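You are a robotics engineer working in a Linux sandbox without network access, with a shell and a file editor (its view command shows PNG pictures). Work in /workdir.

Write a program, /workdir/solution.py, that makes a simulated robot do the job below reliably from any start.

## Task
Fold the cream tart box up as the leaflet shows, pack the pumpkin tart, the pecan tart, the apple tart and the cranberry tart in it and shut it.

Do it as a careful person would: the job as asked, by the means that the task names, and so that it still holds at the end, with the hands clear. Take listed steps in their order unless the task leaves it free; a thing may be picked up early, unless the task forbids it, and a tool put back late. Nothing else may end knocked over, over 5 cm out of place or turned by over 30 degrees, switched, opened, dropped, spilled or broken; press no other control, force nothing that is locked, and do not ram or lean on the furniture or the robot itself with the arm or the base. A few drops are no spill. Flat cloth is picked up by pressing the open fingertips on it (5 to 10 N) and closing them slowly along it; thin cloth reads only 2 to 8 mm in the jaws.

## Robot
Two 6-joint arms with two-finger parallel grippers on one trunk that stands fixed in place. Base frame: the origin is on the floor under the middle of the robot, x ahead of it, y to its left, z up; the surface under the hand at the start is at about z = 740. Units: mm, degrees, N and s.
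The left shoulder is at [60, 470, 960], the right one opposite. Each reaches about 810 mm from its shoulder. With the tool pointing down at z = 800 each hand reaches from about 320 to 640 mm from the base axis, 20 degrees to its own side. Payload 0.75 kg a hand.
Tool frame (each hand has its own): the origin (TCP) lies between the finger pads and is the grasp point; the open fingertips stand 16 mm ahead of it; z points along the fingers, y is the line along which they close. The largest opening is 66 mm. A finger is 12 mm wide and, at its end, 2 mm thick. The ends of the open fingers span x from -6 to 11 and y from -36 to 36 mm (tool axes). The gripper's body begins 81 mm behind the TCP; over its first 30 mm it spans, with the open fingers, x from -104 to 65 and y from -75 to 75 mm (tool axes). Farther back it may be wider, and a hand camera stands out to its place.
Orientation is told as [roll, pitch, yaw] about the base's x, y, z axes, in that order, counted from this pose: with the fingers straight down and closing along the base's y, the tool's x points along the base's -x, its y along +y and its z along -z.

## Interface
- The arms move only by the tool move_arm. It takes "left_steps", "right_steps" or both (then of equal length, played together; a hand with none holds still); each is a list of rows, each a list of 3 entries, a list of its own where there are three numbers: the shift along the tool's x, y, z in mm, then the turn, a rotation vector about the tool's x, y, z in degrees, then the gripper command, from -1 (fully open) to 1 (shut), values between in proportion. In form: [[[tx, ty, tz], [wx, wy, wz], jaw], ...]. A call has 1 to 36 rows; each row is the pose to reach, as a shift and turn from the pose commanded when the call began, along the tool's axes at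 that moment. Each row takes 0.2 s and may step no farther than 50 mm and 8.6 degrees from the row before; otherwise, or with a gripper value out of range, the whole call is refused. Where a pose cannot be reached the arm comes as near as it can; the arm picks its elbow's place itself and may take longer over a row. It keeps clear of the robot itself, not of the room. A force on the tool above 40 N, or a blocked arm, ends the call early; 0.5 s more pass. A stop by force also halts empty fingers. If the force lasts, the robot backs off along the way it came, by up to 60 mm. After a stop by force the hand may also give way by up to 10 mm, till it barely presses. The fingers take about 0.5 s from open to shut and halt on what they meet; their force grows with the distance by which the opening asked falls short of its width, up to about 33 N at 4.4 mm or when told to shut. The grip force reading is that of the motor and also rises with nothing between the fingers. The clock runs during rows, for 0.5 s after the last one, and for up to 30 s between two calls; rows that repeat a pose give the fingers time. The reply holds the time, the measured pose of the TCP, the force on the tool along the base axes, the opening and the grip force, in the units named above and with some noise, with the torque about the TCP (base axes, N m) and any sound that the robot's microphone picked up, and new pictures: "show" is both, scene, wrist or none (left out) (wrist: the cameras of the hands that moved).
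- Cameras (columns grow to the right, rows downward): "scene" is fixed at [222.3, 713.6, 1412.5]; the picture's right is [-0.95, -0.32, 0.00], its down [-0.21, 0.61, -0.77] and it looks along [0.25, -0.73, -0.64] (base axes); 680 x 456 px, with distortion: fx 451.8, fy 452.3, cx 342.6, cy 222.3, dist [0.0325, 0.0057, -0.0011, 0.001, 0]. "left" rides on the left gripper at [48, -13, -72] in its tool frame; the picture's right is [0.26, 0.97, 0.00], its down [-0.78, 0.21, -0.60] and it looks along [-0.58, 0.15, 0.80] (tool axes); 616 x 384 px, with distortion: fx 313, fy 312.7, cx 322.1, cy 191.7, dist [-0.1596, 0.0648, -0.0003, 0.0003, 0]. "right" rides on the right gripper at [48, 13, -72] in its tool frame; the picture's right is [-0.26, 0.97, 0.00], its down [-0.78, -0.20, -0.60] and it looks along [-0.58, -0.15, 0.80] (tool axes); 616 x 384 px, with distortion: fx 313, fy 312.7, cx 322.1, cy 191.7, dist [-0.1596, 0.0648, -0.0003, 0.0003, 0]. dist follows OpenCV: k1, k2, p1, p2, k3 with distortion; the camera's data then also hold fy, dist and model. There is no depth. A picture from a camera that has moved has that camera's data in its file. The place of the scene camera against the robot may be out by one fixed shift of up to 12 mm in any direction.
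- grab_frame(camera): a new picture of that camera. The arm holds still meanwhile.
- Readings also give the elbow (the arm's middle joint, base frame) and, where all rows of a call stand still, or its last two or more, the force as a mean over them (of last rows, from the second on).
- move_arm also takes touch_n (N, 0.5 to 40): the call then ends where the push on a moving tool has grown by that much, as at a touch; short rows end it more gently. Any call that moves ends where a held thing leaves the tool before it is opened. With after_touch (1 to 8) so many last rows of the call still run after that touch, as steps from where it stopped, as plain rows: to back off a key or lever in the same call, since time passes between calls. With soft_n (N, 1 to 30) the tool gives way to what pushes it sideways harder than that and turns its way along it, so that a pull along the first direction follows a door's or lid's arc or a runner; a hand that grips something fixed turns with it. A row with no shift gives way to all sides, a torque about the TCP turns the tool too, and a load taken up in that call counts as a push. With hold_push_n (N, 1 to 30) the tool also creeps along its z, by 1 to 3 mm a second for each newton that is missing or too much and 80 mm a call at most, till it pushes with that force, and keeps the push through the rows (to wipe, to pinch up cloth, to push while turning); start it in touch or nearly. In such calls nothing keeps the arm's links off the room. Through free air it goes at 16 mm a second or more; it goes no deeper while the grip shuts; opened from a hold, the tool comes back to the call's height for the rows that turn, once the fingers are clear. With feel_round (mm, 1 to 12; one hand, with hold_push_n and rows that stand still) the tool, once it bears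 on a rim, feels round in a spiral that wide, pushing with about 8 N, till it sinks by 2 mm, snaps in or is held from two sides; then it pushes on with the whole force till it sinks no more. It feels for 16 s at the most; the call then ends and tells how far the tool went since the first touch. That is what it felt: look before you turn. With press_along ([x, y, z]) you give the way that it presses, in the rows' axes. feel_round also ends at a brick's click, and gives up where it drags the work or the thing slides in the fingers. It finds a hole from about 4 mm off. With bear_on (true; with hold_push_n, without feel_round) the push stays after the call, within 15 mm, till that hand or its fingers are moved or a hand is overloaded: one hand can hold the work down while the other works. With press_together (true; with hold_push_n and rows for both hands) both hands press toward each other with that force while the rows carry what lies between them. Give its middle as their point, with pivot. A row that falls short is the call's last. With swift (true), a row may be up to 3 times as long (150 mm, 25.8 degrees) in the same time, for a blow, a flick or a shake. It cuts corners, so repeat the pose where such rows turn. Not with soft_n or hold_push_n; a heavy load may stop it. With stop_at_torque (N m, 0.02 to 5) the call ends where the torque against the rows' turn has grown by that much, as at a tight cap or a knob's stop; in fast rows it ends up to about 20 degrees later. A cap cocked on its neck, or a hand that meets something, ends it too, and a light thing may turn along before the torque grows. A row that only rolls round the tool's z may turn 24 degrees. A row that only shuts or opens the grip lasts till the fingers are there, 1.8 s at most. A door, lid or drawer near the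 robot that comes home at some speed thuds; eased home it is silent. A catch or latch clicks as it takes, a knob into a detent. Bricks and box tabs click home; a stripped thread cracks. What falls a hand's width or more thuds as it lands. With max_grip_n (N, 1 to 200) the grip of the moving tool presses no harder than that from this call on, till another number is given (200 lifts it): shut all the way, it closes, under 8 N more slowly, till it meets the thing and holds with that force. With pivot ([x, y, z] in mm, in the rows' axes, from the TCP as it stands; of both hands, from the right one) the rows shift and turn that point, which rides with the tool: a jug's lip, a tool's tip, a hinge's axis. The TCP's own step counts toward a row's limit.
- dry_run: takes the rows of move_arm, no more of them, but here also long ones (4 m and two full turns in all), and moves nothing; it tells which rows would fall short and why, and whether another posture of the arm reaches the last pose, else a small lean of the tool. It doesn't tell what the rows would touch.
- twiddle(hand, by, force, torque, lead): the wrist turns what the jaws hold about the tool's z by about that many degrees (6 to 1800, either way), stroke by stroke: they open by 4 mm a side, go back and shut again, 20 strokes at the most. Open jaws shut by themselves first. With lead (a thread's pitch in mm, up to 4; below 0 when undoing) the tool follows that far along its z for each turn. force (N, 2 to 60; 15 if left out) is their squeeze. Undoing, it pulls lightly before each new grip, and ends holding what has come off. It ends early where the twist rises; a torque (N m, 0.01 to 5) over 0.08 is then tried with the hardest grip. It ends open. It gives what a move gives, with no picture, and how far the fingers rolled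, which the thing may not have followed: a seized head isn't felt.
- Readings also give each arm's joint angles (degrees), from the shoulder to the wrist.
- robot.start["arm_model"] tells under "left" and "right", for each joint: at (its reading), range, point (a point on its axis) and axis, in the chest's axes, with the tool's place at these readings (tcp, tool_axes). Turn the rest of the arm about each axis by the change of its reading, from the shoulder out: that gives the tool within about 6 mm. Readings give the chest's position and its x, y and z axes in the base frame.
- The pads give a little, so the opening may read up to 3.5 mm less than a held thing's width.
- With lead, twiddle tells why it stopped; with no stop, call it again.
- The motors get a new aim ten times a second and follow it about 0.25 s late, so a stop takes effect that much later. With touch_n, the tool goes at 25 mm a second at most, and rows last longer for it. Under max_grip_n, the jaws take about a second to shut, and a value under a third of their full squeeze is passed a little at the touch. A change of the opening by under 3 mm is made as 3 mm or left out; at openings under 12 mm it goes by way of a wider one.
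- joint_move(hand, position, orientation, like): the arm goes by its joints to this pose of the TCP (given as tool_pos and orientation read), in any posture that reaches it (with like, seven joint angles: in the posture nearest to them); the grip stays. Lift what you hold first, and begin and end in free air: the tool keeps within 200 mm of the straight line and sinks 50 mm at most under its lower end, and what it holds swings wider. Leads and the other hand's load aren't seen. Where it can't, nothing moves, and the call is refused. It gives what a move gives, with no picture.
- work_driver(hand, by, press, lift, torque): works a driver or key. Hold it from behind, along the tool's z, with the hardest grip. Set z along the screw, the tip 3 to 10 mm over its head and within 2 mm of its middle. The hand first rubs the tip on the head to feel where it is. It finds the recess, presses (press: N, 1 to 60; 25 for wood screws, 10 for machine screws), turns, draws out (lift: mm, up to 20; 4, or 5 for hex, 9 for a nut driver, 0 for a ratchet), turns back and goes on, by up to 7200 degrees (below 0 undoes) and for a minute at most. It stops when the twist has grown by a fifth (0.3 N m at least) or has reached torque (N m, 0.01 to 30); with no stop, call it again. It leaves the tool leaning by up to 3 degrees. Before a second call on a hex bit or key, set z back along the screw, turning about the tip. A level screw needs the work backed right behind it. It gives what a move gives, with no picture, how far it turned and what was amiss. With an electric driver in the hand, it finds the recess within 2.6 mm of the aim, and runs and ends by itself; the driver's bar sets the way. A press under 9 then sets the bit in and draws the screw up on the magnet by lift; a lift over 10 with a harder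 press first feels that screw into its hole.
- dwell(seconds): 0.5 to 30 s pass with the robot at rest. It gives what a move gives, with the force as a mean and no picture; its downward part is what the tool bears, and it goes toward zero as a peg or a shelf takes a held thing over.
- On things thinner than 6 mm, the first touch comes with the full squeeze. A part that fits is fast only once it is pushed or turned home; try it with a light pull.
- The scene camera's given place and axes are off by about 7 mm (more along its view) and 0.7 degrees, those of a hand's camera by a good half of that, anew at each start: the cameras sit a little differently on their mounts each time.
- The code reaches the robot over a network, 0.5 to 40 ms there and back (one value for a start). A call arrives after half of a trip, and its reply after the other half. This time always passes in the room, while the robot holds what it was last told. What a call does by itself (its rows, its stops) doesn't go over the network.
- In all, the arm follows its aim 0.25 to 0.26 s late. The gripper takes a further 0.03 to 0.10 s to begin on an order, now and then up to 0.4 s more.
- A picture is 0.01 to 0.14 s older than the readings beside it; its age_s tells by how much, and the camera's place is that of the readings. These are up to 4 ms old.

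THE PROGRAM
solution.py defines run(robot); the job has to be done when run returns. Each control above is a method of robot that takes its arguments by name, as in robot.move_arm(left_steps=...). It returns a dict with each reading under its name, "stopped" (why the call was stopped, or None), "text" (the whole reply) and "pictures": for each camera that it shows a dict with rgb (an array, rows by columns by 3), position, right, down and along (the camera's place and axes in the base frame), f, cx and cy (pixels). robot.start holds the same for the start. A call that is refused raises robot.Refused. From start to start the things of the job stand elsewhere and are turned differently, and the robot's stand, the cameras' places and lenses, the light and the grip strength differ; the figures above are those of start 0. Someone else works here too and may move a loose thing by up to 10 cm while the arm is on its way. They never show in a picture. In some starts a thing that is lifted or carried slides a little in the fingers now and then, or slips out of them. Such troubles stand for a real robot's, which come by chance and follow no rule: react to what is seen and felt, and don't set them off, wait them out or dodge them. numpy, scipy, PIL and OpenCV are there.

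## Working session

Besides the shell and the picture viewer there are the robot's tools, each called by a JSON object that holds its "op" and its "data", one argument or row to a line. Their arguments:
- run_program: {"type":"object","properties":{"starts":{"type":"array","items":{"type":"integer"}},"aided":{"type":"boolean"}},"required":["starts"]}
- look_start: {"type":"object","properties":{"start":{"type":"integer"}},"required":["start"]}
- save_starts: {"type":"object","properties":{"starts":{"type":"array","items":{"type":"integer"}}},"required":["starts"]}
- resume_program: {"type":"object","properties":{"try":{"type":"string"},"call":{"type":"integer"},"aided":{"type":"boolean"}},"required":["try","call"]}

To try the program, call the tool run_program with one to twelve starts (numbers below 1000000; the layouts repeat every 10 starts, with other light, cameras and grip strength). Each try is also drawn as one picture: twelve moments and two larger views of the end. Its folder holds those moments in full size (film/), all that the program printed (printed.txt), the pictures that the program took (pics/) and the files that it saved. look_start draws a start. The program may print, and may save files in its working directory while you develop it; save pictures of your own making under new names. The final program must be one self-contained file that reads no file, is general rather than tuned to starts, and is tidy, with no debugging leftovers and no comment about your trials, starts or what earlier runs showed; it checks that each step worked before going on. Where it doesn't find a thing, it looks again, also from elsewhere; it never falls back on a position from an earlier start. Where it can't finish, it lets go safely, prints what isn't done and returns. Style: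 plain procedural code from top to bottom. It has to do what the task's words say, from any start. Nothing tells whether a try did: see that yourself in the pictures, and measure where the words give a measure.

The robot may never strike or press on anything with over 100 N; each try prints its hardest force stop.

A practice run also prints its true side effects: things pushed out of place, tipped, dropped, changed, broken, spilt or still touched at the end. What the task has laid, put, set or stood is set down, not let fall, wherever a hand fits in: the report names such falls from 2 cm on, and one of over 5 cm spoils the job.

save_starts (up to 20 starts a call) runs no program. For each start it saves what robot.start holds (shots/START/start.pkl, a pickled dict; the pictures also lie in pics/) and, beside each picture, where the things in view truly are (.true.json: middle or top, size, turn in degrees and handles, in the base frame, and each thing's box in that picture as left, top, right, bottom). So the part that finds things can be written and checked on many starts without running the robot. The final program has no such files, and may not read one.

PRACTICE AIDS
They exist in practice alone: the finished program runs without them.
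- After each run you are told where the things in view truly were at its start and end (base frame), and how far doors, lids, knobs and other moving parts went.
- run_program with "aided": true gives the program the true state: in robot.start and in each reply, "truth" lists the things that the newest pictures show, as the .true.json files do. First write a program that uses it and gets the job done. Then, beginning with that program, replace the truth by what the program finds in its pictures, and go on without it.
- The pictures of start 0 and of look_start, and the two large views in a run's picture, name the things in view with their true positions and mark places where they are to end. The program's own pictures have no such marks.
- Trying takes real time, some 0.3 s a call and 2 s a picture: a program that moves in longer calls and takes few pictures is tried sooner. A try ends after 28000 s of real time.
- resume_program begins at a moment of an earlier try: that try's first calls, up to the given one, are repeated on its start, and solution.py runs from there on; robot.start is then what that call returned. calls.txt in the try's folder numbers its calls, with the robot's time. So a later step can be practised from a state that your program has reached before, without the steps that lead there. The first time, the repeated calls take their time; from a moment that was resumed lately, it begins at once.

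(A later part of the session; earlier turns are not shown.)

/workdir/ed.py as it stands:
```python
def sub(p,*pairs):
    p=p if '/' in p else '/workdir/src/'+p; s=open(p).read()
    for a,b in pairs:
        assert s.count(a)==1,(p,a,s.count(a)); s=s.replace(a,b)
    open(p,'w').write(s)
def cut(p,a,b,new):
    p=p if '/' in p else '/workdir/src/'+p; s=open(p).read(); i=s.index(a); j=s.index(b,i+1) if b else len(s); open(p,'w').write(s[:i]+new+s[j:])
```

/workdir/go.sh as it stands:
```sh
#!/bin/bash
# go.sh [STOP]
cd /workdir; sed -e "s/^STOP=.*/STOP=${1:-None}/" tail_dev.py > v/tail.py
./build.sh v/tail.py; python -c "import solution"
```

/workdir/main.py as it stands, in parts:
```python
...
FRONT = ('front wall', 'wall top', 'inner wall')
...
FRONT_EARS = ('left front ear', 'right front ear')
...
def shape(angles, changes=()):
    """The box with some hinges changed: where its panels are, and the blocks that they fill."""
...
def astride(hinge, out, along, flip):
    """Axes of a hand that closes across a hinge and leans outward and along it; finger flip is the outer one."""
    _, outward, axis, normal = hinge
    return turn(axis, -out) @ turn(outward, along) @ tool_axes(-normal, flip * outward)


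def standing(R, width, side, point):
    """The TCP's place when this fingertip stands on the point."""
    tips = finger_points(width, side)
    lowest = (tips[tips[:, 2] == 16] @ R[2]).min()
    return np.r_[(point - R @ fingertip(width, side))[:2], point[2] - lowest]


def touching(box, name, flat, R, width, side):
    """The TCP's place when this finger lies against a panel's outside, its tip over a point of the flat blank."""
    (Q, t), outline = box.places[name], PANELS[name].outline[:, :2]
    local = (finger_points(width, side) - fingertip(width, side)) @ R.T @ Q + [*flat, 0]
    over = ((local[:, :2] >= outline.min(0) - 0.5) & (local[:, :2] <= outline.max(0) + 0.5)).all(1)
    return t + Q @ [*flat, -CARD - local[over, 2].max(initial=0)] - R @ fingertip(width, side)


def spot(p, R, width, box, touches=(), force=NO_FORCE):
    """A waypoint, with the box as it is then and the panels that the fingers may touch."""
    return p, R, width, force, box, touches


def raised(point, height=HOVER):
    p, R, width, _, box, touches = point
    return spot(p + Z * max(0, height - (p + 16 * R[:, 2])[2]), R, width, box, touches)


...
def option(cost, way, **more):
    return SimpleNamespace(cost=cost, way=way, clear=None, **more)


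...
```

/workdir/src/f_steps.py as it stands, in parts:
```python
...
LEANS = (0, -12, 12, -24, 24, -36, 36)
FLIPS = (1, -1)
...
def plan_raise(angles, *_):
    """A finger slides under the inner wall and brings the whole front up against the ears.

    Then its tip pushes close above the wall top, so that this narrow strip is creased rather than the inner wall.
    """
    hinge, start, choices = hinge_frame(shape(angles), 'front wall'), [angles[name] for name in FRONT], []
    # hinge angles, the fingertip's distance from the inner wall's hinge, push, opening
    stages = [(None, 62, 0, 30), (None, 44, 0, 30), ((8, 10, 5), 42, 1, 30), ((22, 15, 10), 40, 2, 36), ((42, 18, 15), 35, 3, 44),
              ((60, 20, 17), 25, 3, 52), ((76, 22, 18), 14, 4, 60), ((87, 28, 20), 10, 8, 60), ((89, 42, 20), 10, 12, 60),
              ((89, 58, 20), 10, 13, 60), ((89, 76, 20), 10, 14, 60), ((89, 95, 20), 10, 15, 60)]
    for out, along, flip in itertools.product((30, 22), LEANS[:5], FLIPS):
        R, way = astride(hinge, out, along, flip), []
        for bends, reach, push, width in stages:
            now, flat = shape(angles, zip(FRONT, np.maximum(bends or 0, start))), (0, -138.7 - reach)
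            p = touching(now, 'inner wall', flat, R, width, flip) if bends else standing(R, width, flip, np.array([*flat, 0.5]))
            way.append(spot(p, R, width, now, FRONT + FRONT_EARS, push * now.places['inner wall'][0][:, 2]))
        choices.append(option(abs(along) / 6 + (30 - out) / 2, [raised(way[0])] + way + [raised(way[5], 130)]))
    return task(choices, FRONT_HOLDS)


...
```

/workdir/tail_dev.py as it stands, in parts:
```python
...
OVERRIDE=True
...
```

```bash
cd /workdir && python - <<'E'
from ed import sub,cut
cut('f_steps.py',"    # hinge angles, the fingertip's distance from the inner wall's hinge, push, opening","        choices.append(option(abs(along) / 6 + (30 - out) / 2, [raised(way[0])] + way + [raised(way[5], 130)]))",'''    # hinge angles, the fingertip's distance from the inner wall's hinge, push inward and down, opening
    stages = [(None, 62, 0, 0, 30), (None, 44, 0, 0, 30), ((8, 10, 5), 42, 0, -1, 30), ((22, 15, 10), 40, 1, -1, 36),
              ((42, 18, 15), 35, 3, -1, 44), ((60, 20, 17), 25, 3, 0, 52), ((76, 22, 18), 14, 4, 2, 60), ((87, 28, 20), 10, 6, 5, 60),
              ((89, 42, 20), 10, 7, 10, 60), ((89, 58, 20), 10, 6, 12, 60), ((89, 76, 20), 10, 4, 14, 60), ((89, 95, 20), 10, 3, 15, 60)]
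    for out, along, flip in itertools.product((30, 22), LEANS[:5], FLIPS):
        R, way = astride(hinge, out, along, flip), []
        for bends, reach, inward, down, width in stages:
            now, flat = shape(angles, zip(FRONT, np.maximum(bends or 0, start))), (0, -138.7 - reach)
            p = touching(now, 'inner wall', flat, R, width, flip) if bends else standing(R, width, flip, np.array([*flat, 0.5]))
            way.append(spot(p, R, width, now, FRONT + FRONT_EARS, inward * Y - down * Z))
''')
sub('/workdir/tail_dev.py',("TRIES=3","TRIES=2"))
E
cat > s.sh <<'E'
#!/bin/bash
# s.sh run from_step : compact log
for r in /workdir/runs/$1*; do echo "== $(basename $r)"; awk -v f=${2:-0} '/^[0-9]+ /{k=$1; line=$0; if(k>=f) print; next} (k>=f && !/^   hand|OVERRIDE/) || /Trying|GIVING|FAILED|Trace|Error|Backing/{ if(k<f && line){print line; line=""}; print}' $r/out.txt | cut -c1-${3:-150}; done
E
chmod +x s.sh; ./go.sh
```

```text
(no output)
```

{"op": "run_program", "data": {
  "starts": [0,2,3,5,6,7,9],
  "aided": true
}}

```text
start 0: the program ran to its end; ended at 971 s after 589 calls; force stops 0; side effects: none; picture: runs/074_start0/film.png
truly, at the start (base frame, mm): cream tart box middle [425.0, 19.0, 741.0], turned 13.0 degrees; pumpkin tart middle [360.0, -273.0, 762.0], turned -77.0 degrees; cream tart box inside top [424.0, 21.0, 743.0], turned 13.0 degrees; pecan tart middle [379.0, -356.0, 762.0], turned -37.0 degrees; apple tart middle [454.0, -252.0, 762.0], turned 3.0 degrees; cranberry tart middle [472.0, -335.0, 762.0], turned 43.0 degrees; cream tart box left side middle [321.0, -5.0, 741.0], turned to 0.0 degrees (shut 90.0, open 0.0); cream tart box left front ear middle [345.0, -110.0, 741.0], turned to -0.0 degrees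 (shut 90.0, open 0.0); cream tart box left back ear middle [296.0, 99.0, 741.0], turned to 0.0 degrees (shut 90.0, open 0.0); cream tart box front wall middle [449.0, -85.0, 741.0], turned to -0.0 degrees (shut 90.0, open 0.0); cream tart box back wall middle [400.0, 124.0, 741.0], turned to -0.0 degrees (shut 90.0, open 0.0); cream tart box wall top middle [456.0, -113.0, 741.0], turned to -0.0 degrees (shut 90.0, open 0.0); cream tart box inner wall middle [463.0, -141.0, 741.0], turned to -0.0 degrees (shut 90.0, open 0.0); cream tart box left lid wing middle [282.0, 204.0, 741.0], turned to 0.0 degrees (shut 90.0, open 0.0); serving board middle [416.0, -304.0, 746.0], turned -77.0 degrees; cream tart box right side middle [529.0, 44.0, 741.0], turned to -0.0 degrees (shut 90.0, open 0.0)
truly, at the end (base frame, mm): cream tart box middle [436.0, 55.0, 742.0], turned 10.0 degrees; pumpkin tart middle [360.0, -273.0, 762.0], turned -77.0 degrees; cream tart box inside top [436.0, 57.0, 743.0], turned 10.0 degrees; pecan tart middle [379.0, -356.0, 762.0], turned -37.0 degrees; apple tart middle [454.0, -252.0, 762.0], turned 3.0 degrees; cranberry tart middle [472.0, -335.0, 762.0], turned 43.0 degrees; cream tart box lid flap middle [385.0, 358.0, 742.0], turned to 0.0 degrees (shut 90.0, open 0.0); cream tart box left lid wing middle [305.0, 249.0, 742.0], turned to 0.9 degrees (shut 90.0, open 0.0); serving board middle [416.0, -304.0, 746.0], turned -77.0 degrees; cream tart box lid middle [401.0, 262.0, 742.0], turned to -0.1 degrees (shut 90.0, open 0.0); cream tart box right lid wing middle [496.0, 281.0, 742.0], turned to 0.2 degrees (shut 90.0, open 0.0); cream tart box left back ear middle [369.0, 124.0, 768.0], turned to 89.3 degrees (shut 90.0, open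 0.0); cream tart box back wall middle [418.0, 161.0, 742.0], turned to 0.0 degrees (shut 90.0, open 0.0); cream tart box right back ear middle [476.0, 140.0, 768.0], turned to 92.4 degrees (shut 90.0, open 0.0); cream tart box inner wall middle [455.0, -56.0, 802.0], turned to 23.6 degrees (shut 90.0, open 0.0); cream tart box left side middle [354.0, 41.0, 767.0], turned to 87.5 degrees (shut 90.0, open 0.0)
truly, parts that move: cream tart box left side turns from 90 (shut) to 0 (open) degrees: 0 at the start, 0 to 156.9 on the way, 87.5 at the end; cream tart box left front ear turns from 90 (shut) to 0 (open) degrees: -0 at the start, -65.6 to 153.7 on the way, 87.3 at the end; cream tart box left back ear turns from 90 (shut) to 0 (open) degrees: 0 at the start, -65.5 to 155.3 on the way, 89.3 at the end; cream tart box front wall turns from 90 (shut) to 0 (open) degrees: -0 at the start, -0.5 to 68.2 on the way, 36.6 at the end; cream tart box back wall turns from 90 (shut) to 0 (open) degrees: -0 at the start, -0.7 to 2.3 on the way, 0 at the end; cream tart box wall top turns from 90 (shut) to 0 (open) degrees: -0 at the start, -0 to 92.7 on the way, 52.7 at the end; cream tart box inner wall turns from 90 (shut) to 0 (open) degrees: -0 at the start, -0 to 44.4 on the way, 23.6 at the end; cream tart box left lid wing turns from 90 (shut) to 0 (open) degrees: 0 at the start, 0 to 0.9 on the way, 0.9 at the end

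start 2: the program ran to its end; ended at 949 s after 581 calls; force stops 0; side effects: none; picture: runs/074_start2/film.png
truly, at the start (base frame, mm): cream tart box middle [482.0, 13.0, 741.0], turned 14.0 degrees; pumpkin tart middle [403.0, -270.0, 762.0], turned -68.0 degrees; cream tart box inside top [482.0, 15.0, 743.0], turned 14.0 degrees; pecan tart middle [436.0, -350.0, 762.0], turned -28.0 degrees; apple tart middle [492.0, -234.0, 762.0], turned 12.0 degrees; cranberry tart middle [524.0, -313.0, 762.0], turned 52.0 degrees; serving board middle [464.0, -292.0, 746.0], turned -68.0 degrees; cream tart box left side middle [379.0, -14.0, 741.0], turned to -0.0 degrees (shut 90.0, open 0.0); cream tart box left back ear middle [352.0, 90.0, 741.0], turned to 0.0 degrees (shut 90.0, open 0.0); cream tart box inner wall middle [523.0, -146.0, 741.0], turned to -0.0 degrees (shut 90.0, open 0.0); cream tart box left front ear middle [405.0, -118.0, 741.0], turned to -0.0 degrees (shut 90.0, open 0.0); cream tart box wall top middle [516.0, -119.0, 741.0], turned to -0.0 degrees (shut 90.0, open 0.0); cream tart box left lid wing middle [336.0, 195.0, 741.0], turned to 0.0 degrees (shut 90.0, open 0.0); cream tart box back wall middle [456.0, 117.0, 741.0], turned to -0.0 degrees (shut 90.0, open 0.0); cream tart box front wall middle [509.0, -91.0, 741.0], turned to -0.0 degrees (shut 90.0, open 0.0); cream tart box lid middle [430.0, 216.0, 741.0], turned to 0.0 degrees (shut 90.0, open 0.0)
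truly, at the end (base frame, mm): cream tart box middle [395.0, 60.0, 741.0], turned 17.0 degrees; pumpkin tart middle [403.0, -270.0, 762.0], turned -68.0 degrees; cream tart box inside top [395.0, 61.0, 743.0], turned 17.0 degrees; pecan tart middle [436.0, -350.0, 762.0], turned -28.0 degrees; apple tart middle [492.0, -234.0, 762.0], turned 12.0 degrees; cranberry tart middle [524.0, -313.0, 762.0], turned 52.0 degrees; cream tart box lid flap middle [304.0, 352.0, 742.0], turned to 0.0 degrees (shut 90.0, open 0.0); cream tart box lid middle [333.0, 259.0, 742.0], turned to -0.0 degrees (shut 90.0, open 0.0); cream tart box right lid wing middle [424.0, 291.0, 742.0], turned to 0.0 degrees (shut 90.0, open 0.0); cream tart box left lid wing middle [240.0, 234.0, 742.0], turned to 0.7 degrees (shut 90.0, open 0.0); serving board middle [464.0, -292.0, 746.0], turned -68.0 degrees; cream tart box right back ear middle [421.0, 151.0, 766.0], turned to 87.1 degrees (shut 90.0, open 0.0); cream tart box back wall middle [363.0, 162.0, 742.0], turned to 0.0 degrees (shut 90.0, open 0.0); cream tart box left back ear middle [321.0, 121.0, 766.0], turned to 84.6 degrees (shut 90.0, open 0.0); cream tart box inner wall middle [430.0, -51.0, 810.0], turned to 45.5 degrees (shut 90.0, open 0.0); cream tart box wall top middle [430.0, -53.0, 782.0], turned to 5.4 degrees (shut 90.0, open 0.0)
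truly, parts that move: cream tart box left side turns from 90 (shut) to 0 (open) degrees: -0 at the start, -0 to 158.2 on the way, 91.3 at the end; cream tart box left back ear turns from 90 (shut) to 0 (open) degrees: 0 at the start, -69.8 to 154.2 on the way, 84.6 at the end; cream tart box inner wall turns from 90 (shut) to 0 (open) degrees: -0 at the start, -0 to 149.4 on the way, 45.5 at the end; cream tart box left front ear turns from 90 (shut) to 0 (open) degrees: -0 at the start, -69.9 to 153.8 on the way, 88.3 at the end; cream tart box wall top turns from 90 (shut) to 0 (open) degrees: -0 at the start, -0 to 17.1 on the way, 5.4 at the end; cream tart box left lid wing turns from 90 (shut) to 0 (open) degrees: 0 at the start, 0 to 0.7 on the way, 0.7 at the end; cream tart box back wall turns from 90 (shut) to 0 (open) degrees: -0 at the start, -0.6 to 2.1 on the way, 0 at the end; cream tart box front wall turns from 90 (shut) to 0 (open) degrees: -0 at the start, -0.8 to 90.5 on the way, 48.3 at the end

start 3: the program ran to its end; ended at 663 s after 409 calls; force stops 0; side effects: none; picture: runs/074_start3/film.png
truly, at the start (base frame, mm): cream tart box middle [424.0, 103.0, 741.0], turned 24.0 degrees; pumpkin tart middle [367.0, -231.0, 762.0], turned -102.0 degrees; cream tart box inside top [423.0, 105.0, 743.0], turned 24.0 degrees; pecan tart middle [349.0, -315.0, 762.0], turned -62.0 degrees; apple tart middle [461.0, -252.0, 762.0], turned -22.0 degrees; cranberry tart middle [442.0, -336.0, 762.0], turned 18.0 degrees; cream tart box left side middle [326.0, 59.0, 741.0], turned to -0.0 degrees (shut 90.0, open 0.0); cream tart box left front ear middle [371.0, -39.0, 741.0], turned to -0.0 degrees (shut 90.0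, open 0.0); cream tart box front wall middle [468.0, 5.0, 741.0], turned to -0.0 degrees (shut 90.0, open 0.0); cream tart box wall top middle [480.0, -21.0, 741.0], turned to -0.0 degrees (shut 90.0, open 0.0); cream tart box inner wall middle [492.0, -47.0, 741.0], turned to -0.0 degrees (shut 90.0, open 0.0); cream tart box left back ear middle [282.0, 156.0, 741.0], turned to 0.0 degrees (shut 90.0, open 0.0); cream tart box back wall middle [379.0, 201.0, 741.0], turned to -0.0 degrees (shut 90.0, open 0.0); cream tart box right side middle [521.0, 147.0, 741.0], turned to -0.0 degrees (shut 90.0, open 0.0); cream tart box right front ear middle [566.0, 50.0, 741.0], turned to -0.0 degrees (shut 90.0, open 0.0); serving board middle [405.0, -283.0, 746.0], turned -102.0 degrees
truly, at the end (base frame, mm): cream tart box middle [356.0, 128.0, 742.0], turned -18.0 degrees; pumpkin tart middle [367.0, -231.0, 762.0], turned -102.0 degrees; cream tart box inside top [357.0, 130.0, 743.0], turned -18.0 degrees; pecan tart middle [349.0, -315.0, 762.0], turned -62.0 degrees; apple tart middle [461.0, -252.0, 762.0], turned -22.0 degrees; cranberry tart middle [442.0, -336.0, 762.0], turned 18.0 degrees; cream tart box left back ear middle [332.0, 221.0, 766.0], turned to 84.7 degrees (shut 90.0, open 0.0); cream tart box left lid wing middle [331.0, 360.0, 742.0], turned to 0.0 degrees (shut 90.0, open 0.0); cream tart box lid middle [421.0, 327.0, 741.0], turned to 0.0 degrees (shut 90.0, open 0.0); serving board middle [405.0, -283.0, 746.0], turned -102.0 degrees; cream tart box back wall middle [390.0, 230.0, 741.0], turned to -0.0 degrees (shut 90.0, open 0.0); cream tart box right back ear middle [430.0, 187.0, 766.0], turned to 89.1 degrees (shut 90.0, open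 0.0); cream tart box lid flap middle [452.0, 420.0, 742.0], turned to 0.0 degrees (shut 90.0, open 0.0); cream tart box left side middle [279.0, 153.0, 767.0], turned to 91.5 degrees (shut 90.0, open 0.0); cream tart box right lid wing middle [514.0, 300.0, 742.0], turned to 0.0 degrees (shut 90.0, open 0.0); cream tart box right side middle [433.0, 103.0, 767.0], turned to 91.4 degrees (shut 90.0, open 0.0)
truly, parts that move: cream tart box left side turns from 90 (shut) to 0 (open) degrees: -0 at the start, -0 to 158.1 on the way, 91.5 at the end; cream tart box left front ear turns from 90 (shut) to 0 (open) degrees: -0 at the start, -69.6 to 154.7 on the way, 87.9 at the end; cream tart box front wall turns from 90 (shut) to 0 (open) degrees: -0 at the start, -0.1 to 64.1 on the way, 34.7 at the end; cream tart box wall top turns from 90 (shut) to 0 (open) degrees: -0 at the start, -0 to 22.9 on the way, 10.2 at the end; cream tart box inner wall turns from 90 (shut) to 0 (open) degrees: -0 at the start, -0 to 100.7 on the way, 58.6 at the end; cream tart box left back ear turns from 90 (shut) to 0 (open) degrees: 0 at the start, -69.5 to 154.3 on the way, 84.7 at the end; cream tart box back wall turns from 90 (shut) to 0 (open) degrees: -0 at the start, -0 to 0.4 on the way, -0 at the end; cream tart box right side turns from 90 (shut) to 0 (open) degrees: -0 at the start, -0 to 159.4 on the way, 91.4 at the end

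start 5: the program ran to its end; ended at 872 s after 544 calls; force stops 0; side effects: none; picture: runs/074_start5/film.png
truly, at the start (base frame, mm): cream tart box middle [314.0, 139.0, 741.0], turned 15.0 degrees; pumpkin tart middle [510.0, -91.0, 762.0], turned -43.0 degrees; cream tart box inside top [314.0, 140.0, 743.0], turned 15.0 degrees; pecan tart middle [573.0, -149.0, 762.0], turned -3.0 degrees; apple tart middle [575.0, -20.0, 762.0], turned 37.0 degrees; cranberry tart middle [638.0, -78.0, 762.0], turned 77.0 degrees; cream tart box inner wall middle [358.0, -20.0, 741.0], turned to 0.0 degrees (shut 90.0, open 0.0); cream tart box wall top middle [350.0, 7.0, 741.0], turned to -0.0 degrees (shut 90.0, open 0.0); cream tart box front wall middle [342.0, 35.0, 741.0], turned to -0.0 degrees (shut 90.0, open 0.0); serving board middle [574.0, -85.0, 746.0], turned -43.0 degrees; cream tart box right side middle [417.0, 167.0, 741.0], turned to -0.0 degrees (shut 90.0, open 0.0); cream tart box left front ear middle [239.0, 7.0, 741.0], turned to -0.0 degrees (shut 90.0, open 0.0); cream tart box right front ear middle [446.0, 63.0, 741.0], turned to -0.0 degrees (shut 90.0, open 0.0); cream tart box back wall middle [286.0, 242.0, 741.0], turned to -0.0 degrees (shut 90.0, open 0.0); cream tart box left side middle [211.0, 110.0, 741.0], turned to -0.0 degrees (shut 90.0, open 0.0); cream tart box right back ear middle [389.0, 270.0, 741.0], turned to 0.0 degrees (shut 90.0, open 0.0)
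truly, at the end (base frame, mm): cream tart box middle [355.0, 156.0, 742.0], turned 6.0 degrees; pumpkin tart middle [510.0, -91.0, 762.0], turned -43.0 degrees; cream tart box inside top [355.0, 158.0, 743.0], turned 6.0 degrees; pecan tart middle [573.0, -149.0, 762.0], turned -3.0 degrees; apple tart middle [575.0, -20.0, 762.0], turned 37.0 degrees; cranberry tart middle [638.0, -78.0, 762.0], turned 77.0 degrees; cream tart box left back ear middle [290.0, 228.0, 771.0], turned to 90.6 degrees (shut 90.0, open 0.0); cream tart box right back ear middle [401.0, 239.0, 769.0], turned to 90.1 degrees (shut 90.0, open 0.0); cream tart box lid middle [333.0, 364.0, 741.0], turned to 0.0 degrees (shut 90.0, open 0.0); cream tart box back wall middle [344.0, 263.0, 741.0], turned to -0.0 degrees (shut 90.0, open 0.0); cream tart box left lid wing middle [237.0, 357.0, 742.0], turned to 0.5 degrees (shut 90.0, open 0.0); cream tart box right lid wing middle [429.0, 377.0, 742.0], turned to 0.0 degrees (shut 90.0, open 0.0); cream tart box lid flap middle [323.0, 461.0, 741.0], turned to 0.0 degrees (shut 90.0, open 0.0); cream tart box left side middle [270.0, 147.0, 767.0], turned to 82.4 degrees (shut 90.0, open 0.0); cream tart box right side middle [437.0, 164.0, 767.0], turned to 86.4 degrees (shut 90.0, open 0.0); box leaflet middle [606.0, 402.0, 873.0], turned -57.0 degrees
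truly, parts that move: cream tart box inner wall turns from 90 (shut) to 0 (open) degrees: 0 at the start, 0 to 21.5 on the way, 7.9 at the end; cream tart box wall top turns from 90 (shut) to 0 (open) degrees: -0 at the start, -0 to 98.2 on the way, 56.6 at the end; cream tart box front wall turns from 90 (shut) to 0 (open) degrees: -0 at the start, -0.1 to 45.7 on the way, 22.4 at the end; cream tart box right side turns from 90 (shut) to 0 (open) degrees: -0 at the start, -0 to 159.3 on the way, 86.4 at the end; cream tart box left front ear turns from 90 (shut) to 0 (open) degrees: -0 at the start, -69.9 to 159.5 on the way, 91.5 at the end; cream tart box right front ear turns from 90 (shut) to 0 (open) degrees: -0 at the start, -73.3 to 148.3 on the way, 84.8 at the end; cream tart box back wall turns from 90 (shut) to 0 (open) degrees: -0 at the start, -0.1 to 2 on the way, -0 at the end; cream tart box left side turns from 90 (shut) to 0 (open) degrees: -0 at the start, -0 to 158.3 on the way, 82.4 at the end

start 6: the program ran to its end; ended at 857 s after 518 calls; force stops 0; side effects: none; picture: runs/074_start6/film.png
truly, at the start (base frame, mm): cream tart box middle [419.0, 138.0, 741.0], turned 62.0 degrees; pumpkin tart middle [526.0, -133.0, 762.0], turned -38.0 degrees; cream tart box inside top [418.0, 139.0, 743.0], turned 62.0 degrees; pecan tart middle [594.0, -185.0, 762.0], turned 2.0 degrees; apple tart middle [585.0, -57.0, 762.0], turned 42.0 degrees; cranberry tart middle [653.0, -109.0, 762.0], turned 82.0 degrees; cream tart box back wall middle [325.0, 188.0, 741.0], turned to -0.0 degrees (shut 90.0, open 0.0); cream tart box right side middle [470.0, 233.0, 741.0], turned to -0.0 degrees (shut 90.0, open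 0.0); cream tart box right back ear middle [375.0, 283.0, 741.0], turned to 0.0 degrees (shut 90.0, open 0.0); cream tart box left side middle [369.0, 43.0, 741.0], turned to -0.0 degrees (shut 90.0, open 0.0); cream tart box left back ear middle [275.0, 94.0, 741.0], turned to 0.0 degrees (shut 90.0, open 0.0); cream tart box front wall middle [514.0, 88.0, 741.0], turned to -0.0 degrees (shut 90.0, open 0.0); cream tart box lid middle [234.0, 236.0, 741.0], turned to 0.0 degrees (shut 90.0, open 0.0); cream tart box right front ear middle [564.0, 182.0, 741.0], turned to -0.0 degrees (shut 90.0, open 0.0); cream tart box wall top middle [539.0, 74.0, 741.0], turned to -0.0 degrees (shut 90.0, open 0.0); cream tart box right lid wing middle [277.0, 323.0, 741.0], turned to 0.0 degrees (shut 90.0, open 0.0)
truly, at the end (base frame, mm): cream tart box middle [354.0, 161.0, 742.0], turned 6.0 degrees; pumpkin tart middle [526.0, -133.0, 762.0], turned -38.0 degrees; cream tart box inside top [354.0, 162.0, 743.0], turned 6.0 degrees; pecan tart middle [594.0, -185.0, 762.0], turned 2.0 degrees; apple tart middle [585.0, -57.0, 762.0], turned 42.0 degrees; cranberry tart middle [653.0, -109.0, 762.0], turned 82.0 degrees; cream tart box left back ear middle [292.0, 233.0, 768.0], turned to 88.2 degrees (shut 90.0, open 0.0); cream tart box right back ear middle [399.0, 244.0, 767.0], turned to 89.6 degrees (shut 90.0, open 0.0); cream tart box lid middle [331.0, 369.0, 741.0], turned to -0.0 degrees (shut 90.0, open 0.0); cream tart box back wall middle [342.0, 267.0, 742.0], turned to -0.0 degrees (shut 90.0, open 0.0); cream tart box left lid wing middle [235.0, 361.0, 742.0], turned to 0.0 degrees (shut 90.0, open 0.0); cream tart box right lid wing middle [427.0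, 383.0, 742.0], turned to 0.5 degrees (shut 90.0, open 0.0); cream tart box lid flap middle [320.0, 465.0, 741.0], turned to 0.0 degrees (shut 90.0, open 0.0); cream tart box left side middle [272.0, 151.0, 767.0], turned to 87.6 degrees (shut 90.0, open 0.0); cream tart box right side middle [436.0, 170.0, 767.0], turned to 89.2 degrees (shut 90.0, open 0.0); box leaflet middle [607.0, 453.0, 873.0], turned -49.0 degrees
truly, parts that move: cream tart box back wall turns from 90 (shut) to 0 (open) degrees: -0 at the start, -0.2 to 2.1 on the way, -0 at the end; cream tart box right side turns from 90 (shut) to 0 (open) degrees: -0 at the start, -0 to 159.7 on the way, 89.2 at the end; cream tart box right back ear turns from 90 (shut) to 0 (open) degrees: 0 at the start, -74.6 to 156.9 on the way, 89.6 at the end; cream tart box left side turns from 90 (shut) to 0 (open) degrees: -0 at the start, -0 to 157.8 on the way, 87.6 at the end; cream tart box left back ear turns from 90 (shut) to 0 (open) degrees: 0 at the start, -68.5 to 156.9 on the way, 88.2 at the end; cream tart box front wall turns from 90 (shut) to 0 (open) degrees: -0 at the start, -0.1 to 54.6 on the way, 28.9 at the end; cream tart box lid turns from 90 (shut) to 0 (open) degrees: 0 at the start, 0 to 0.1 on the way, -0 at the end; cream tart box right front ear turns from 90 (shut) to 0 (open) degrees: -0 at the start, -74.7 to 149 on the way, 85.4 at the end

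start 7: the program ran to its end; ended at 868 s after 540 calls; force stops 0; side effects: none; picture: runs/074_start7/film.png
truly, at the start (base frame, mm): cream tart box middle [403.0, 24.0, 741.0], turned -10.0 degrees; pumpkin tart middle [439.0, -222.0, 762.0], turned -102.0 degrees; cream tart box inside top [404.0, 26.0, 743.0], turned -10.0 degrees; pecan tart middle [421.0, -306.0, 762.0], turned -62.0 degrees; apple tart middle [533.0, -242.0, 762.0], turned -22.0 degrees; cranberry tart middle [515.0, -326.0, 762.0], turned 18.0 degrees; cream tart box left side middle [298.0, 42.0, 741.0], turned to -0.0 degrees (shut 90.0, open 0.0); cream tart box left back ear middle [316.0, 147.0, 741.0], turned to 0.0 degrees (shut 90.0, open 0.0); cream tart box back wall middle [421.0, 130.0, 741.0], turned to -0.0 degrees (shut 90.0, open 0.0); cream tart box left front ear middle [280.0, -64.0, 741.0], turned to -0.0 degrees (shut 90.0, open 0.0); cream tart box front wall middle [385.0, -82.0, 741.0], turned to -0.0 degrees (shut 90.0, open 0.0); cream tart box wall top middle [380.0, -110.0, 741.0], turned to -0.0 degrees (shut 90.0, open 0.0); cream tart box right side middle [509.0, 6.0, 741.0], turned to -0.0 degrees (shut 90.0, open 0.0); cream tart box left lid wing middle [344.0, 250.0, 741.0], turned to 0.0 degrees (shut 90.0, open 0.0); cream tart box right back ear middle [527.0, 111.0, 741.0], turned to 0.0 degrees (shut 90.0, open 0.0); cream tart box lid middle [438.0, 230.0, 741.0], turned to 0.0 degrees (shut 90.0, open 0.0)
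truly, at the end (base frame, mm): cream tart box middle [366.0, 122.0, 742.0], turned -18.0 degrees; pumpkin tart middle [439.0, -222.0, 762.0], turned -102.0 degrees; cream tart box inside top [367.0, 124.0, 743.0], turned -18.0 degrees; pecan tart middle [421.0, -306.0, 762.0], turned -62.0 degrees; apple tart middle [533.0, -242.0, 762.0], turned -22.0 degrees; cranberry tart middle [515.0, -326.0, 762.0], turned 18.0 degrees; cream tart box left lid wing middle [340.0, 354.0, 742.0], turned to 0.8 degrees (shut 90.0, open 0.0); cream tart box left back ear middle [341.0, 213.0, 766.0], turned to 89.8 degrees (shut 90.0, open 0.0); cream tart box lid middle [431.0, 321.0, 741.0], turned to -0.0 degrees (shut 90.0, open 0.0); serving board middle [477.0, -274.0, 746.0], turned -102.0 degrees; cream tart box back wall middle [399.0, 224.0, 742.0], turned to 0.0 degrees (shut 90.0, open 0.0); cream tart box lid flap middle [461.0, 414.0, 742.0], turned to 0.0 degrees (shut 90.0, open 0.0); cream tart box right back ear middle [441.0, 180.0, 767.0], turned to 89.0 degrees (shut 90.0, open 0.0); cream tart box left side middle [290.0, 147.0, 767.0], turned to 91.9 degrees (shut 90.0, open 0.0); cream tart box right lid wing middle [524.0, 294.0, 742.0], turned to 0.1 degrees (shut 90.0, open 0.0); cream tart box right side middle [444.0, 97.0, 767.0], turned to 89.2 degrees (shut 90.0, open 0.0)
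truly, parts that move: cream tart box left side turns from 90 (shut) to 0 (open) degrees: -0 at the start, -0 to 157.8 on the way, 91.9 at the end; cream tart box left back ear turns from 90 (shut) to 0 (open) degrees: 0 at the start, -68.4 to 157.9 on the way, 89.8 at the end; cream tart box back wall turns from 90 (shut) to 0 (open) degrees: -0 at the start, -0.6 to 0.6 on the way, 0 at the end; cream tart box left front ear turns from 90 (shut) to 0 (open) degrees: -0 at the start, -68.4 to 157 on the way, 89.9 at the end; cream tart box front wall turns from 90 (shut) to 0 (open) degrees: -0 at the start, -0.9 to 90.6 on the way, 50.7 at the end; cream tart box wall top turns from 90 (shut) to 0 (open) degrees: -0 at the start, -1 to 17.4 on the way, 5.6 at the end; cream tart box right side turns from 90 (shut) to 0 (open) degrees: -0 at the start, -0 to 159.5 on the way, 89.2 at the end; cream tart box left lid wing turns from 90 (shut) to 0 (open) degrees: 0 at the start, 0 to 0.8 on the way, 0.8 at the end

start 9: the program ran to its end; ended at 937 s after 569 calls; force stops 0; side effects: none; picture: runs/074_start9/film.png
truly, at the start (base frame, mm): cream tart box middle [448.0, 55.0, 741.0], turned 19.0 degrees; pumpkin tart middle [365.0, -245.0, 762.0], turned -96.0 degrees; cream tart box inside top [447.0, 57.0, 743.0], turned 19.0 degrees; pecan tart middle [356.0, -330.0, 762.0], turned -56.0 degrees; apple tart middle [460.0, -255.0, 762.0], turned -16.0 degrees; cranberry tart middle [451.0, -340.0, 762.0], turned 24.0 degrees; cream tart box left side middle [347.0, 20.0, 741.0], turned to -0.0 degrees (shut 90.0, open 0.0); serving board middle [408.0, -292.0, 746.0], turned -96.0 degrees; cream tart box left back ear middle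 [311.0, 121.0, 741.0], turned to 0.0 degrees (shut 90.0, open 0.0); cream tart box left front ear middle [383.0, -82.0, 741.0], turned to -0.0 degrees (shut 90.0, open 0.0); cream tart box back wall middle [412.0, 157.0, 741.0], turned to -0.0 degrees (shut 90.0, open 0.0); cream tart box left lid wing middle [286.0, 224.0, 741.0], turned to 0.0 degrees (shut 90.0, open 0.0); cream tart box front wall middle [483.0, -46.0, 741.0], turned to -0.0 degrees (shut 90.0, open 0.0); cream tart box wall top middle [493.0, -73.0, 741.0], turned to -0.0 degrees (shut 90.0, open 0.0); cream tart box inner wall middle [502.0, -100.0, 741.0], turned to -0.0 degrees (shut 90.0, open 0.0); cream tart box lid middle [378.0, 253.0, 741.0], turned to 0.0 degrees (shut 90.0, open 0.0)
truly, at the end (base frame, mm): cream tart box middle [406.0, 41.0, 742.0], turned 22.0 degrees; pumpkin tart middle [365.0, -245.0, 762.0], turned -96.0 degrees; cream tart box inside top [405.0, 43.0, 743.0], turned 22.0 degrees; pecan tart middle [356.0, -330.0, 762.0], turned -56.0 degrees; apple tart middle [460.0, -255.0, 762.0], turned -16.0 degrees; cranberry tart middle [451.0, -340.0, 762.0], turned 24.0 degrees; cream tart box lid flap middle [291.0, 325.0, 742.0], turned to 0.0 degrees (shut 90.0, open 0.0); serving board middle [408.0, -292.0, 746.0], turned -96.0 degrees; cream tart box lid middle [327.0, 235.0, 741.0], turned to -0.0 degrees (shut 90.0, open 0.0); cream tart box right lid wing middle [416.0, 274.0, 742.0], turned to 0.0 degrees (shut 90.0, open 0.0); cream tart box left lid wing middle [237.0, 201.0, 742.0], turned to 0.0 degrees (shut 90.0, open 0.0); cream tart box right back ear middle [425.0, 135.0, 767.0], turned to 86.3 degrees (shut 90.0, open 0.0); cream tart box back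 wall middle [366.0, 140.0, 742.0], turned to -0.0 degrees (shut 90.0, open 0.0); cream tart box left back ear middle [328.0, 95.0, 766.0], turned to 87.2 degrees (shut 90.0, open 0.0); cream tart box inner wall middle [454.0, -77.0, 784.0], turned to 82.0 degrees (shut 90.0, open 0.0); cream tart box wall top middle [456.0, -82.0, 759.0], turned to 10.2 degrees (shut 90.0, open 0.0)
truly, parts that move: cream tart box left side turns from 90 (shut) to 0 (open) degrees: -0 at the start, -0 to 158.1 on the way, 91.9 at the end; cream tart box left back ear turns from 90 (shut) to 0 (open) degrees: 0 at the start, -69.6 to 155.4 on the way, 87.2 at the end; cream tart box left front ear turns from 90 (shut) to 0 (open) degrees: -0 at the start, -69.7 to 154.4 on the way, 87.9 at the end; cream tart box back wall turns from 90 (shut) to 0 (open) degrees: -0 at the start, -0.5 to 0.3 on the way, -0 at the end; cream tart box left lid wing turns from 90 (shut) to 0 (open) degrees: 0 at the start, 0 to 0 on the way, 0 at the end; cream tart box front wall turns from 90 (shut) to 0 (open) degrees: -0 at the start, -0.6 to 67.2 on the way, 18 at the end; cream tart box wall top turns from 90 (shut) to 0 (open) degrees: -0 at the start, -0 to 23.1 on the way, 10.2 at the end; cream tart box inner wall turns from 90 (shut) to 0 (open) degrees: -0 at the start, -0 to 140 on the way, 82 at the end
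```

```bash
cd /workdir; ./s.sh 074 8 140 | grep -v "^calls"
```

```text
== 074_start0
8 lift the inner wall n 350 t 598
      hold [-0.2  5.   0.1] WT 18 IW 36 n 369
   look 2 [385.2 134.3 -17.5] err [ 0.9  0.1 -0.5] WT 9/6 IW 6/15 LFE 83/82 n 380
9 fold the front wall n 380 t 650
      hold [0.8 1.  0.5] FW 60 WT 64 IW 44 LFE 103 RFE 90 n 396
   look 2 [384.2 134.4 -17.5] err [-0.1 -0.9 -0.5] FW 33/32 WT 38/36 IW 18/23 LFE 87/87 n 409
      hold [1.3 1.3 0.5] FW 66 WT 65 IW 40 LFE 102 n 425
   look 2 [383.7 135.  -17.2] err [-0.6 -0.3 -0.2] FW 37/36 WT 47/36 IW 9/24! n 437
10 roll the inner wall in and lock it n 437 t 746
   carry [383.7 135.  -17.2] [440.  50.   6.] n 437
   look 2 [440.6  51.1   6. ] err [ 0.4 -0.2  0.1] WT 41/36 IW 18/24 n 456
      rolled [1.  2.7 0.9] FW 68 WT 84 IW 24 LFE 127 RFE 101 n 476
      clicks 0 n 503
   look 3 [441.5  52.3   7.2] err [ 0.3  0.1 -0.7] WT 58/50 IW 15/24 LS 85/85 RS 88/88 n 520
      rolled [2.3 4.  1.7] FW 60 WT 79 IW 37 LFE 134 RFE 132 n 539
      clicks 0 n 566
   look 3 [445.   54.8   9.4] err [ 0.8 -0.5 -0.6] WT 46/53 IW 26/24 LS 87/88 n 584
GIVING UP too many tries
== 074_start2
8 lift the inner wall n 353 t 596
      hold [ 1.4  5.9 -0.2] WT 8 IW 45 RFE 85 n 370
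   look 2 [382.  132.  -17.2] err [-0.1 -0.   0.2] WT 10/2 IW 13/21 n 380
9 fold the front wall n 380 t 641
      hold [ 0.9 -1.2 -0.1] FW 66 WT 16 IW 94 LFE 101 RFE 96 n 395
   look 2 [382.8 132.1 -17.3] err [0.7 0.  0.1] FW 35/35 WT 37/6! IW 20/54! n 409
      hold [-0.5 -0.9 -0.2] FW 75 WT 14 IW 95 LS 84 LFE 102 n 424
   look 2 [382.8 132.7 -17.3] err [ 0.7  0.6 -0.9] FW 41/41 WT 41/6! IW 18/55! LS 83/84 n 436
10 roll the inner wall in and lock it n 436 t 735
   carry [382.8 132.7 -17.3] [420.  25.  18.] n 436
   look 2 [419.2  26.2  18.5] err [-0.2  0.4 -0.1] WT 6/6 IW 55/55 n 454
      rolled [1.4 2.2 2. ] FW 26 WT 13 IW 149 LS 91 RS 91 n 474
      clicks 0 n 501
   look 2 [421.3  28.4  20.2] err [ 0.9  0.6 -0.4] FW 33/32 WT 30/6! IW 67/89! LS 90/90 RS 90/91 n 514
      rolled [3.5 4.6 3.3] FW 58 IW 58 n 530
      clicks 0 n 557
   look 4 [398.6  50.   16.5] err [ 1.   0.  -0.1] FW 49/48 WT 19/5! IW 30/46! n 576
GIVING UP too many tries
== 074_start3
8 lift the inner wall n 316 t 512
      hold [0.6 3.6 0.5] WT 16 IW 40 n 334
   look 2 [359.  129.6 -17.9] err [-1.1  0.6 -0.6] WT 10/6 IW 12/18 n 344
9 fold the front wall n 344 t 559
      hold [0.6 0.1 0.6] FW 58 WT 23 IW 94 LS 85 LFE 104 RS 86 RFE 95 n 359
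   look 2 [358.5 129.5 -18. ] err [ 0.4  0.6 -0.7] FW 31/30 WT 52/10! IW 6/54! LS 84/85 RS 85/86 n 371
      hold [1.  0.  0.6] FW 64 WT 20 IW 101 LS 92 LFE 107 RS 91 RFE 106 n 388
   look 3 [359.1 128.7 -17.8] err [ 1.1 -0.2 -0.5] FW 35/35 WT 53/10! IW 11/59! LS 92/92 LBE 83/85 RS 91/91 n 404
GIVING UP too many tries
== 074_start5
8 lift the inner wall n 433 t 689
   carry [360.9  24.4 -17.8] [360. 150.   6.] n 433
   look 2 [361.7 148.8   6. ] err [ 0.1  0.5 -0.6]  n 451
      hold [-0.2  5.2 -0.8] WT 33 IW 21 n 470
   look 2 [357.4 157.3   5.9] err [-0.2 -0.9 -0.6] WT 10/14 IW 10/7 n 481
9 fold the front wall n 481 t 769
      hold [-0.1  0.5  0.6] FW 12 WT 40 n 496
   look 2 [357.7 157.6   6. ] err [ 0.1 -0.6 -0.6] FW 13/12 WT 43/40 IW 3/7 n 510
      hold [ 0.3 -0.4  0.5] FW 46 WT 98 IW 18 LFE 107 RFE 98 n 526
   look 2 [358.3 158.9   6.2] err [ 0.7  0.6 -0.4] FW 23/22 WT 67/57 IW -6/8! LS 82/82 RS 86/86 RFE 84/85 n 539
GIVING UP too many tries
== 074_start6
8 lift the inner wall n 406 t 667
   carry [380.   50.2 -17.8] [360. 150.   6.] n 406
   look 2 [359.6 150.1   6. ] err [-1.1 -0.7  0.1]  n 425
      hold [ 0.4  6.6 -0.3] WT 36 IW 17 n 444
   look 2 [357.5 159.3   6. ] err [-0.2 -0.5  0.1] WT 9/16 IW 10/4 n 455
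9 fold the front wall n 455 t 752
      hold [ 0.4  0.2 -0.2] FW 50 WT 100 IW 15 LS 85 LFE 107 RS 87 RFE 101 n 470
   look 2 [356.1 159.1   6.2] err [-0.6 -0.7  0.3] FW 26/25 WT 66/57 IW -6/5 LS 83/85 RS 86/87 n 482
      hold [ 0.2  0.4 -0.3] FW 55 WT 100 IW 12 LS 88 LFE 102 RFE 97 n 498
   look 2 [356.9 158.8   6.3] err [ 0.2 -1.   0.4] FW 30/29 WT 59/58 IW 3/6 LS 87/88 RS 89/89 n 513
GIVING UP too many tries
== 074_start7
8 lift the inner wall n 348 t 570
   carry [419.7  75.3  -5.6] [360. 100. -18.] n 348
   look 2 [359.9 100.5 -18. ] err [ 0.8  0.8 -0.1]  n 367
      hold [ 1.3  6.9 -0.5] WT 9 IW 44 n 386
   look 2 [360.6 110.4 -18. ] err [-0.5  0.6 -0.1] WT 9/2 IW 11/20 n 397
9 fold the front wall n 397 t 656
      hold [ 0.4 -1.1 -0.1] FW 65 WT 17 IW 93 LFE 107 RFE 97 n 411
   look 2 [361.5 110.5 -17.8] err [0.4 0.7 0.1] FW 34/34 WT 47/6! IW 9/53! n 425
      hold [-1.2 -1.6 -0.1] FW 76 WT 14 IW 93 LFE 105 n 440
   look 2 [360.9 110.  -17.7] err [-0.2  0.3  0.1] FW 42/42 WT 48/7! IW 6/54! n 452
10 roll the inner wall in and lock it n 452 t 745
      rolled [-0.2 -0.1 -0.2] FW 82 WT 15 IW 97 LS 92 LFE 122 RS 92 RFE 89 n 472
Trying to roll the inner wall in and lock it: the right arm does not reach.
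   look 2 [367.6 117.7 -18.5] err [-0.4 -0.  -0.6] FW 51/51 WT 18/7 IW 47/59 LS 90/92 RS 89/89 n 493
      rolled [-0.9  0.   0.4] FW 78 WT 3 n 512
Trying to roll the inner wall in and lock it: the right arm does not reach.
   look 2 [368.4 118.1 -18.2] err [ 0.4  0.3 -0.3] WT 28/6! IW 27/49! n 535
GIVING UP too many tries
== 074_start9
8 lift the inner wall n 334 t 562
      hold [-0.2  9.  -0.5] WT 14 IW 40 n 352
   look 2 [366.  137.7 -17.9] err [ 0.3 -0.  -0.5] WT 9/4 IW 9/18 n 363
9 fold the front wall n 363 t 610
      hold [ 0.2 -0.2  0.3] FW 58 WT 23 IW 93 LS 84 LFE 104 RS 85 RFE 99 n 378
   look 2 [365.8 138.1 -17.8] err [ 1.   0.4 -0.4] FW 31/31 WT 12/10 IW 50/53 LS 83/84 RS 84/85 n 392
      hold [0.1 0.7 0.3] FW 67 WT 20 IW 94 LFE 101 RFE 92 n 407
   look 2 [365.6 137.6 -17.2] err [ 0.9 -1.1  0.2] FW 36/36 WT 50/10! IW 10/54! n 420
10 roll the inner wall in and lock it n 420 t 710
   carry [365.6 137.6 -17.2] [400.  25.  18.] n 420
   look 2 [401.7  26.3  18.1] err [ 0.8  0.3 -0.5] WT 10/10 IW 54/54 n 440
      rolled [3.  4.5 2.4] WT 22 IW 104 LS 91 RS 91 n 459
      clicks 0 n 487
   look 2 [404.9  31.6  19.9] err [ 0.1  0.5 -0.7] FW 23/22 WT 57/10! IW 17/67! LS 91/91 RS 90/90 n 498
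      rolled [2.6 3.1 2.7] FW 31 WT 20 IW 109 n 517
      clicks 0 n 544
   look 4 [406.7  42.2  22.3] err [ 0.9  0.1 -0.2] FW 18/18 WT 24/10! IW 68/82! n 564
GIVING UP too many tries
```

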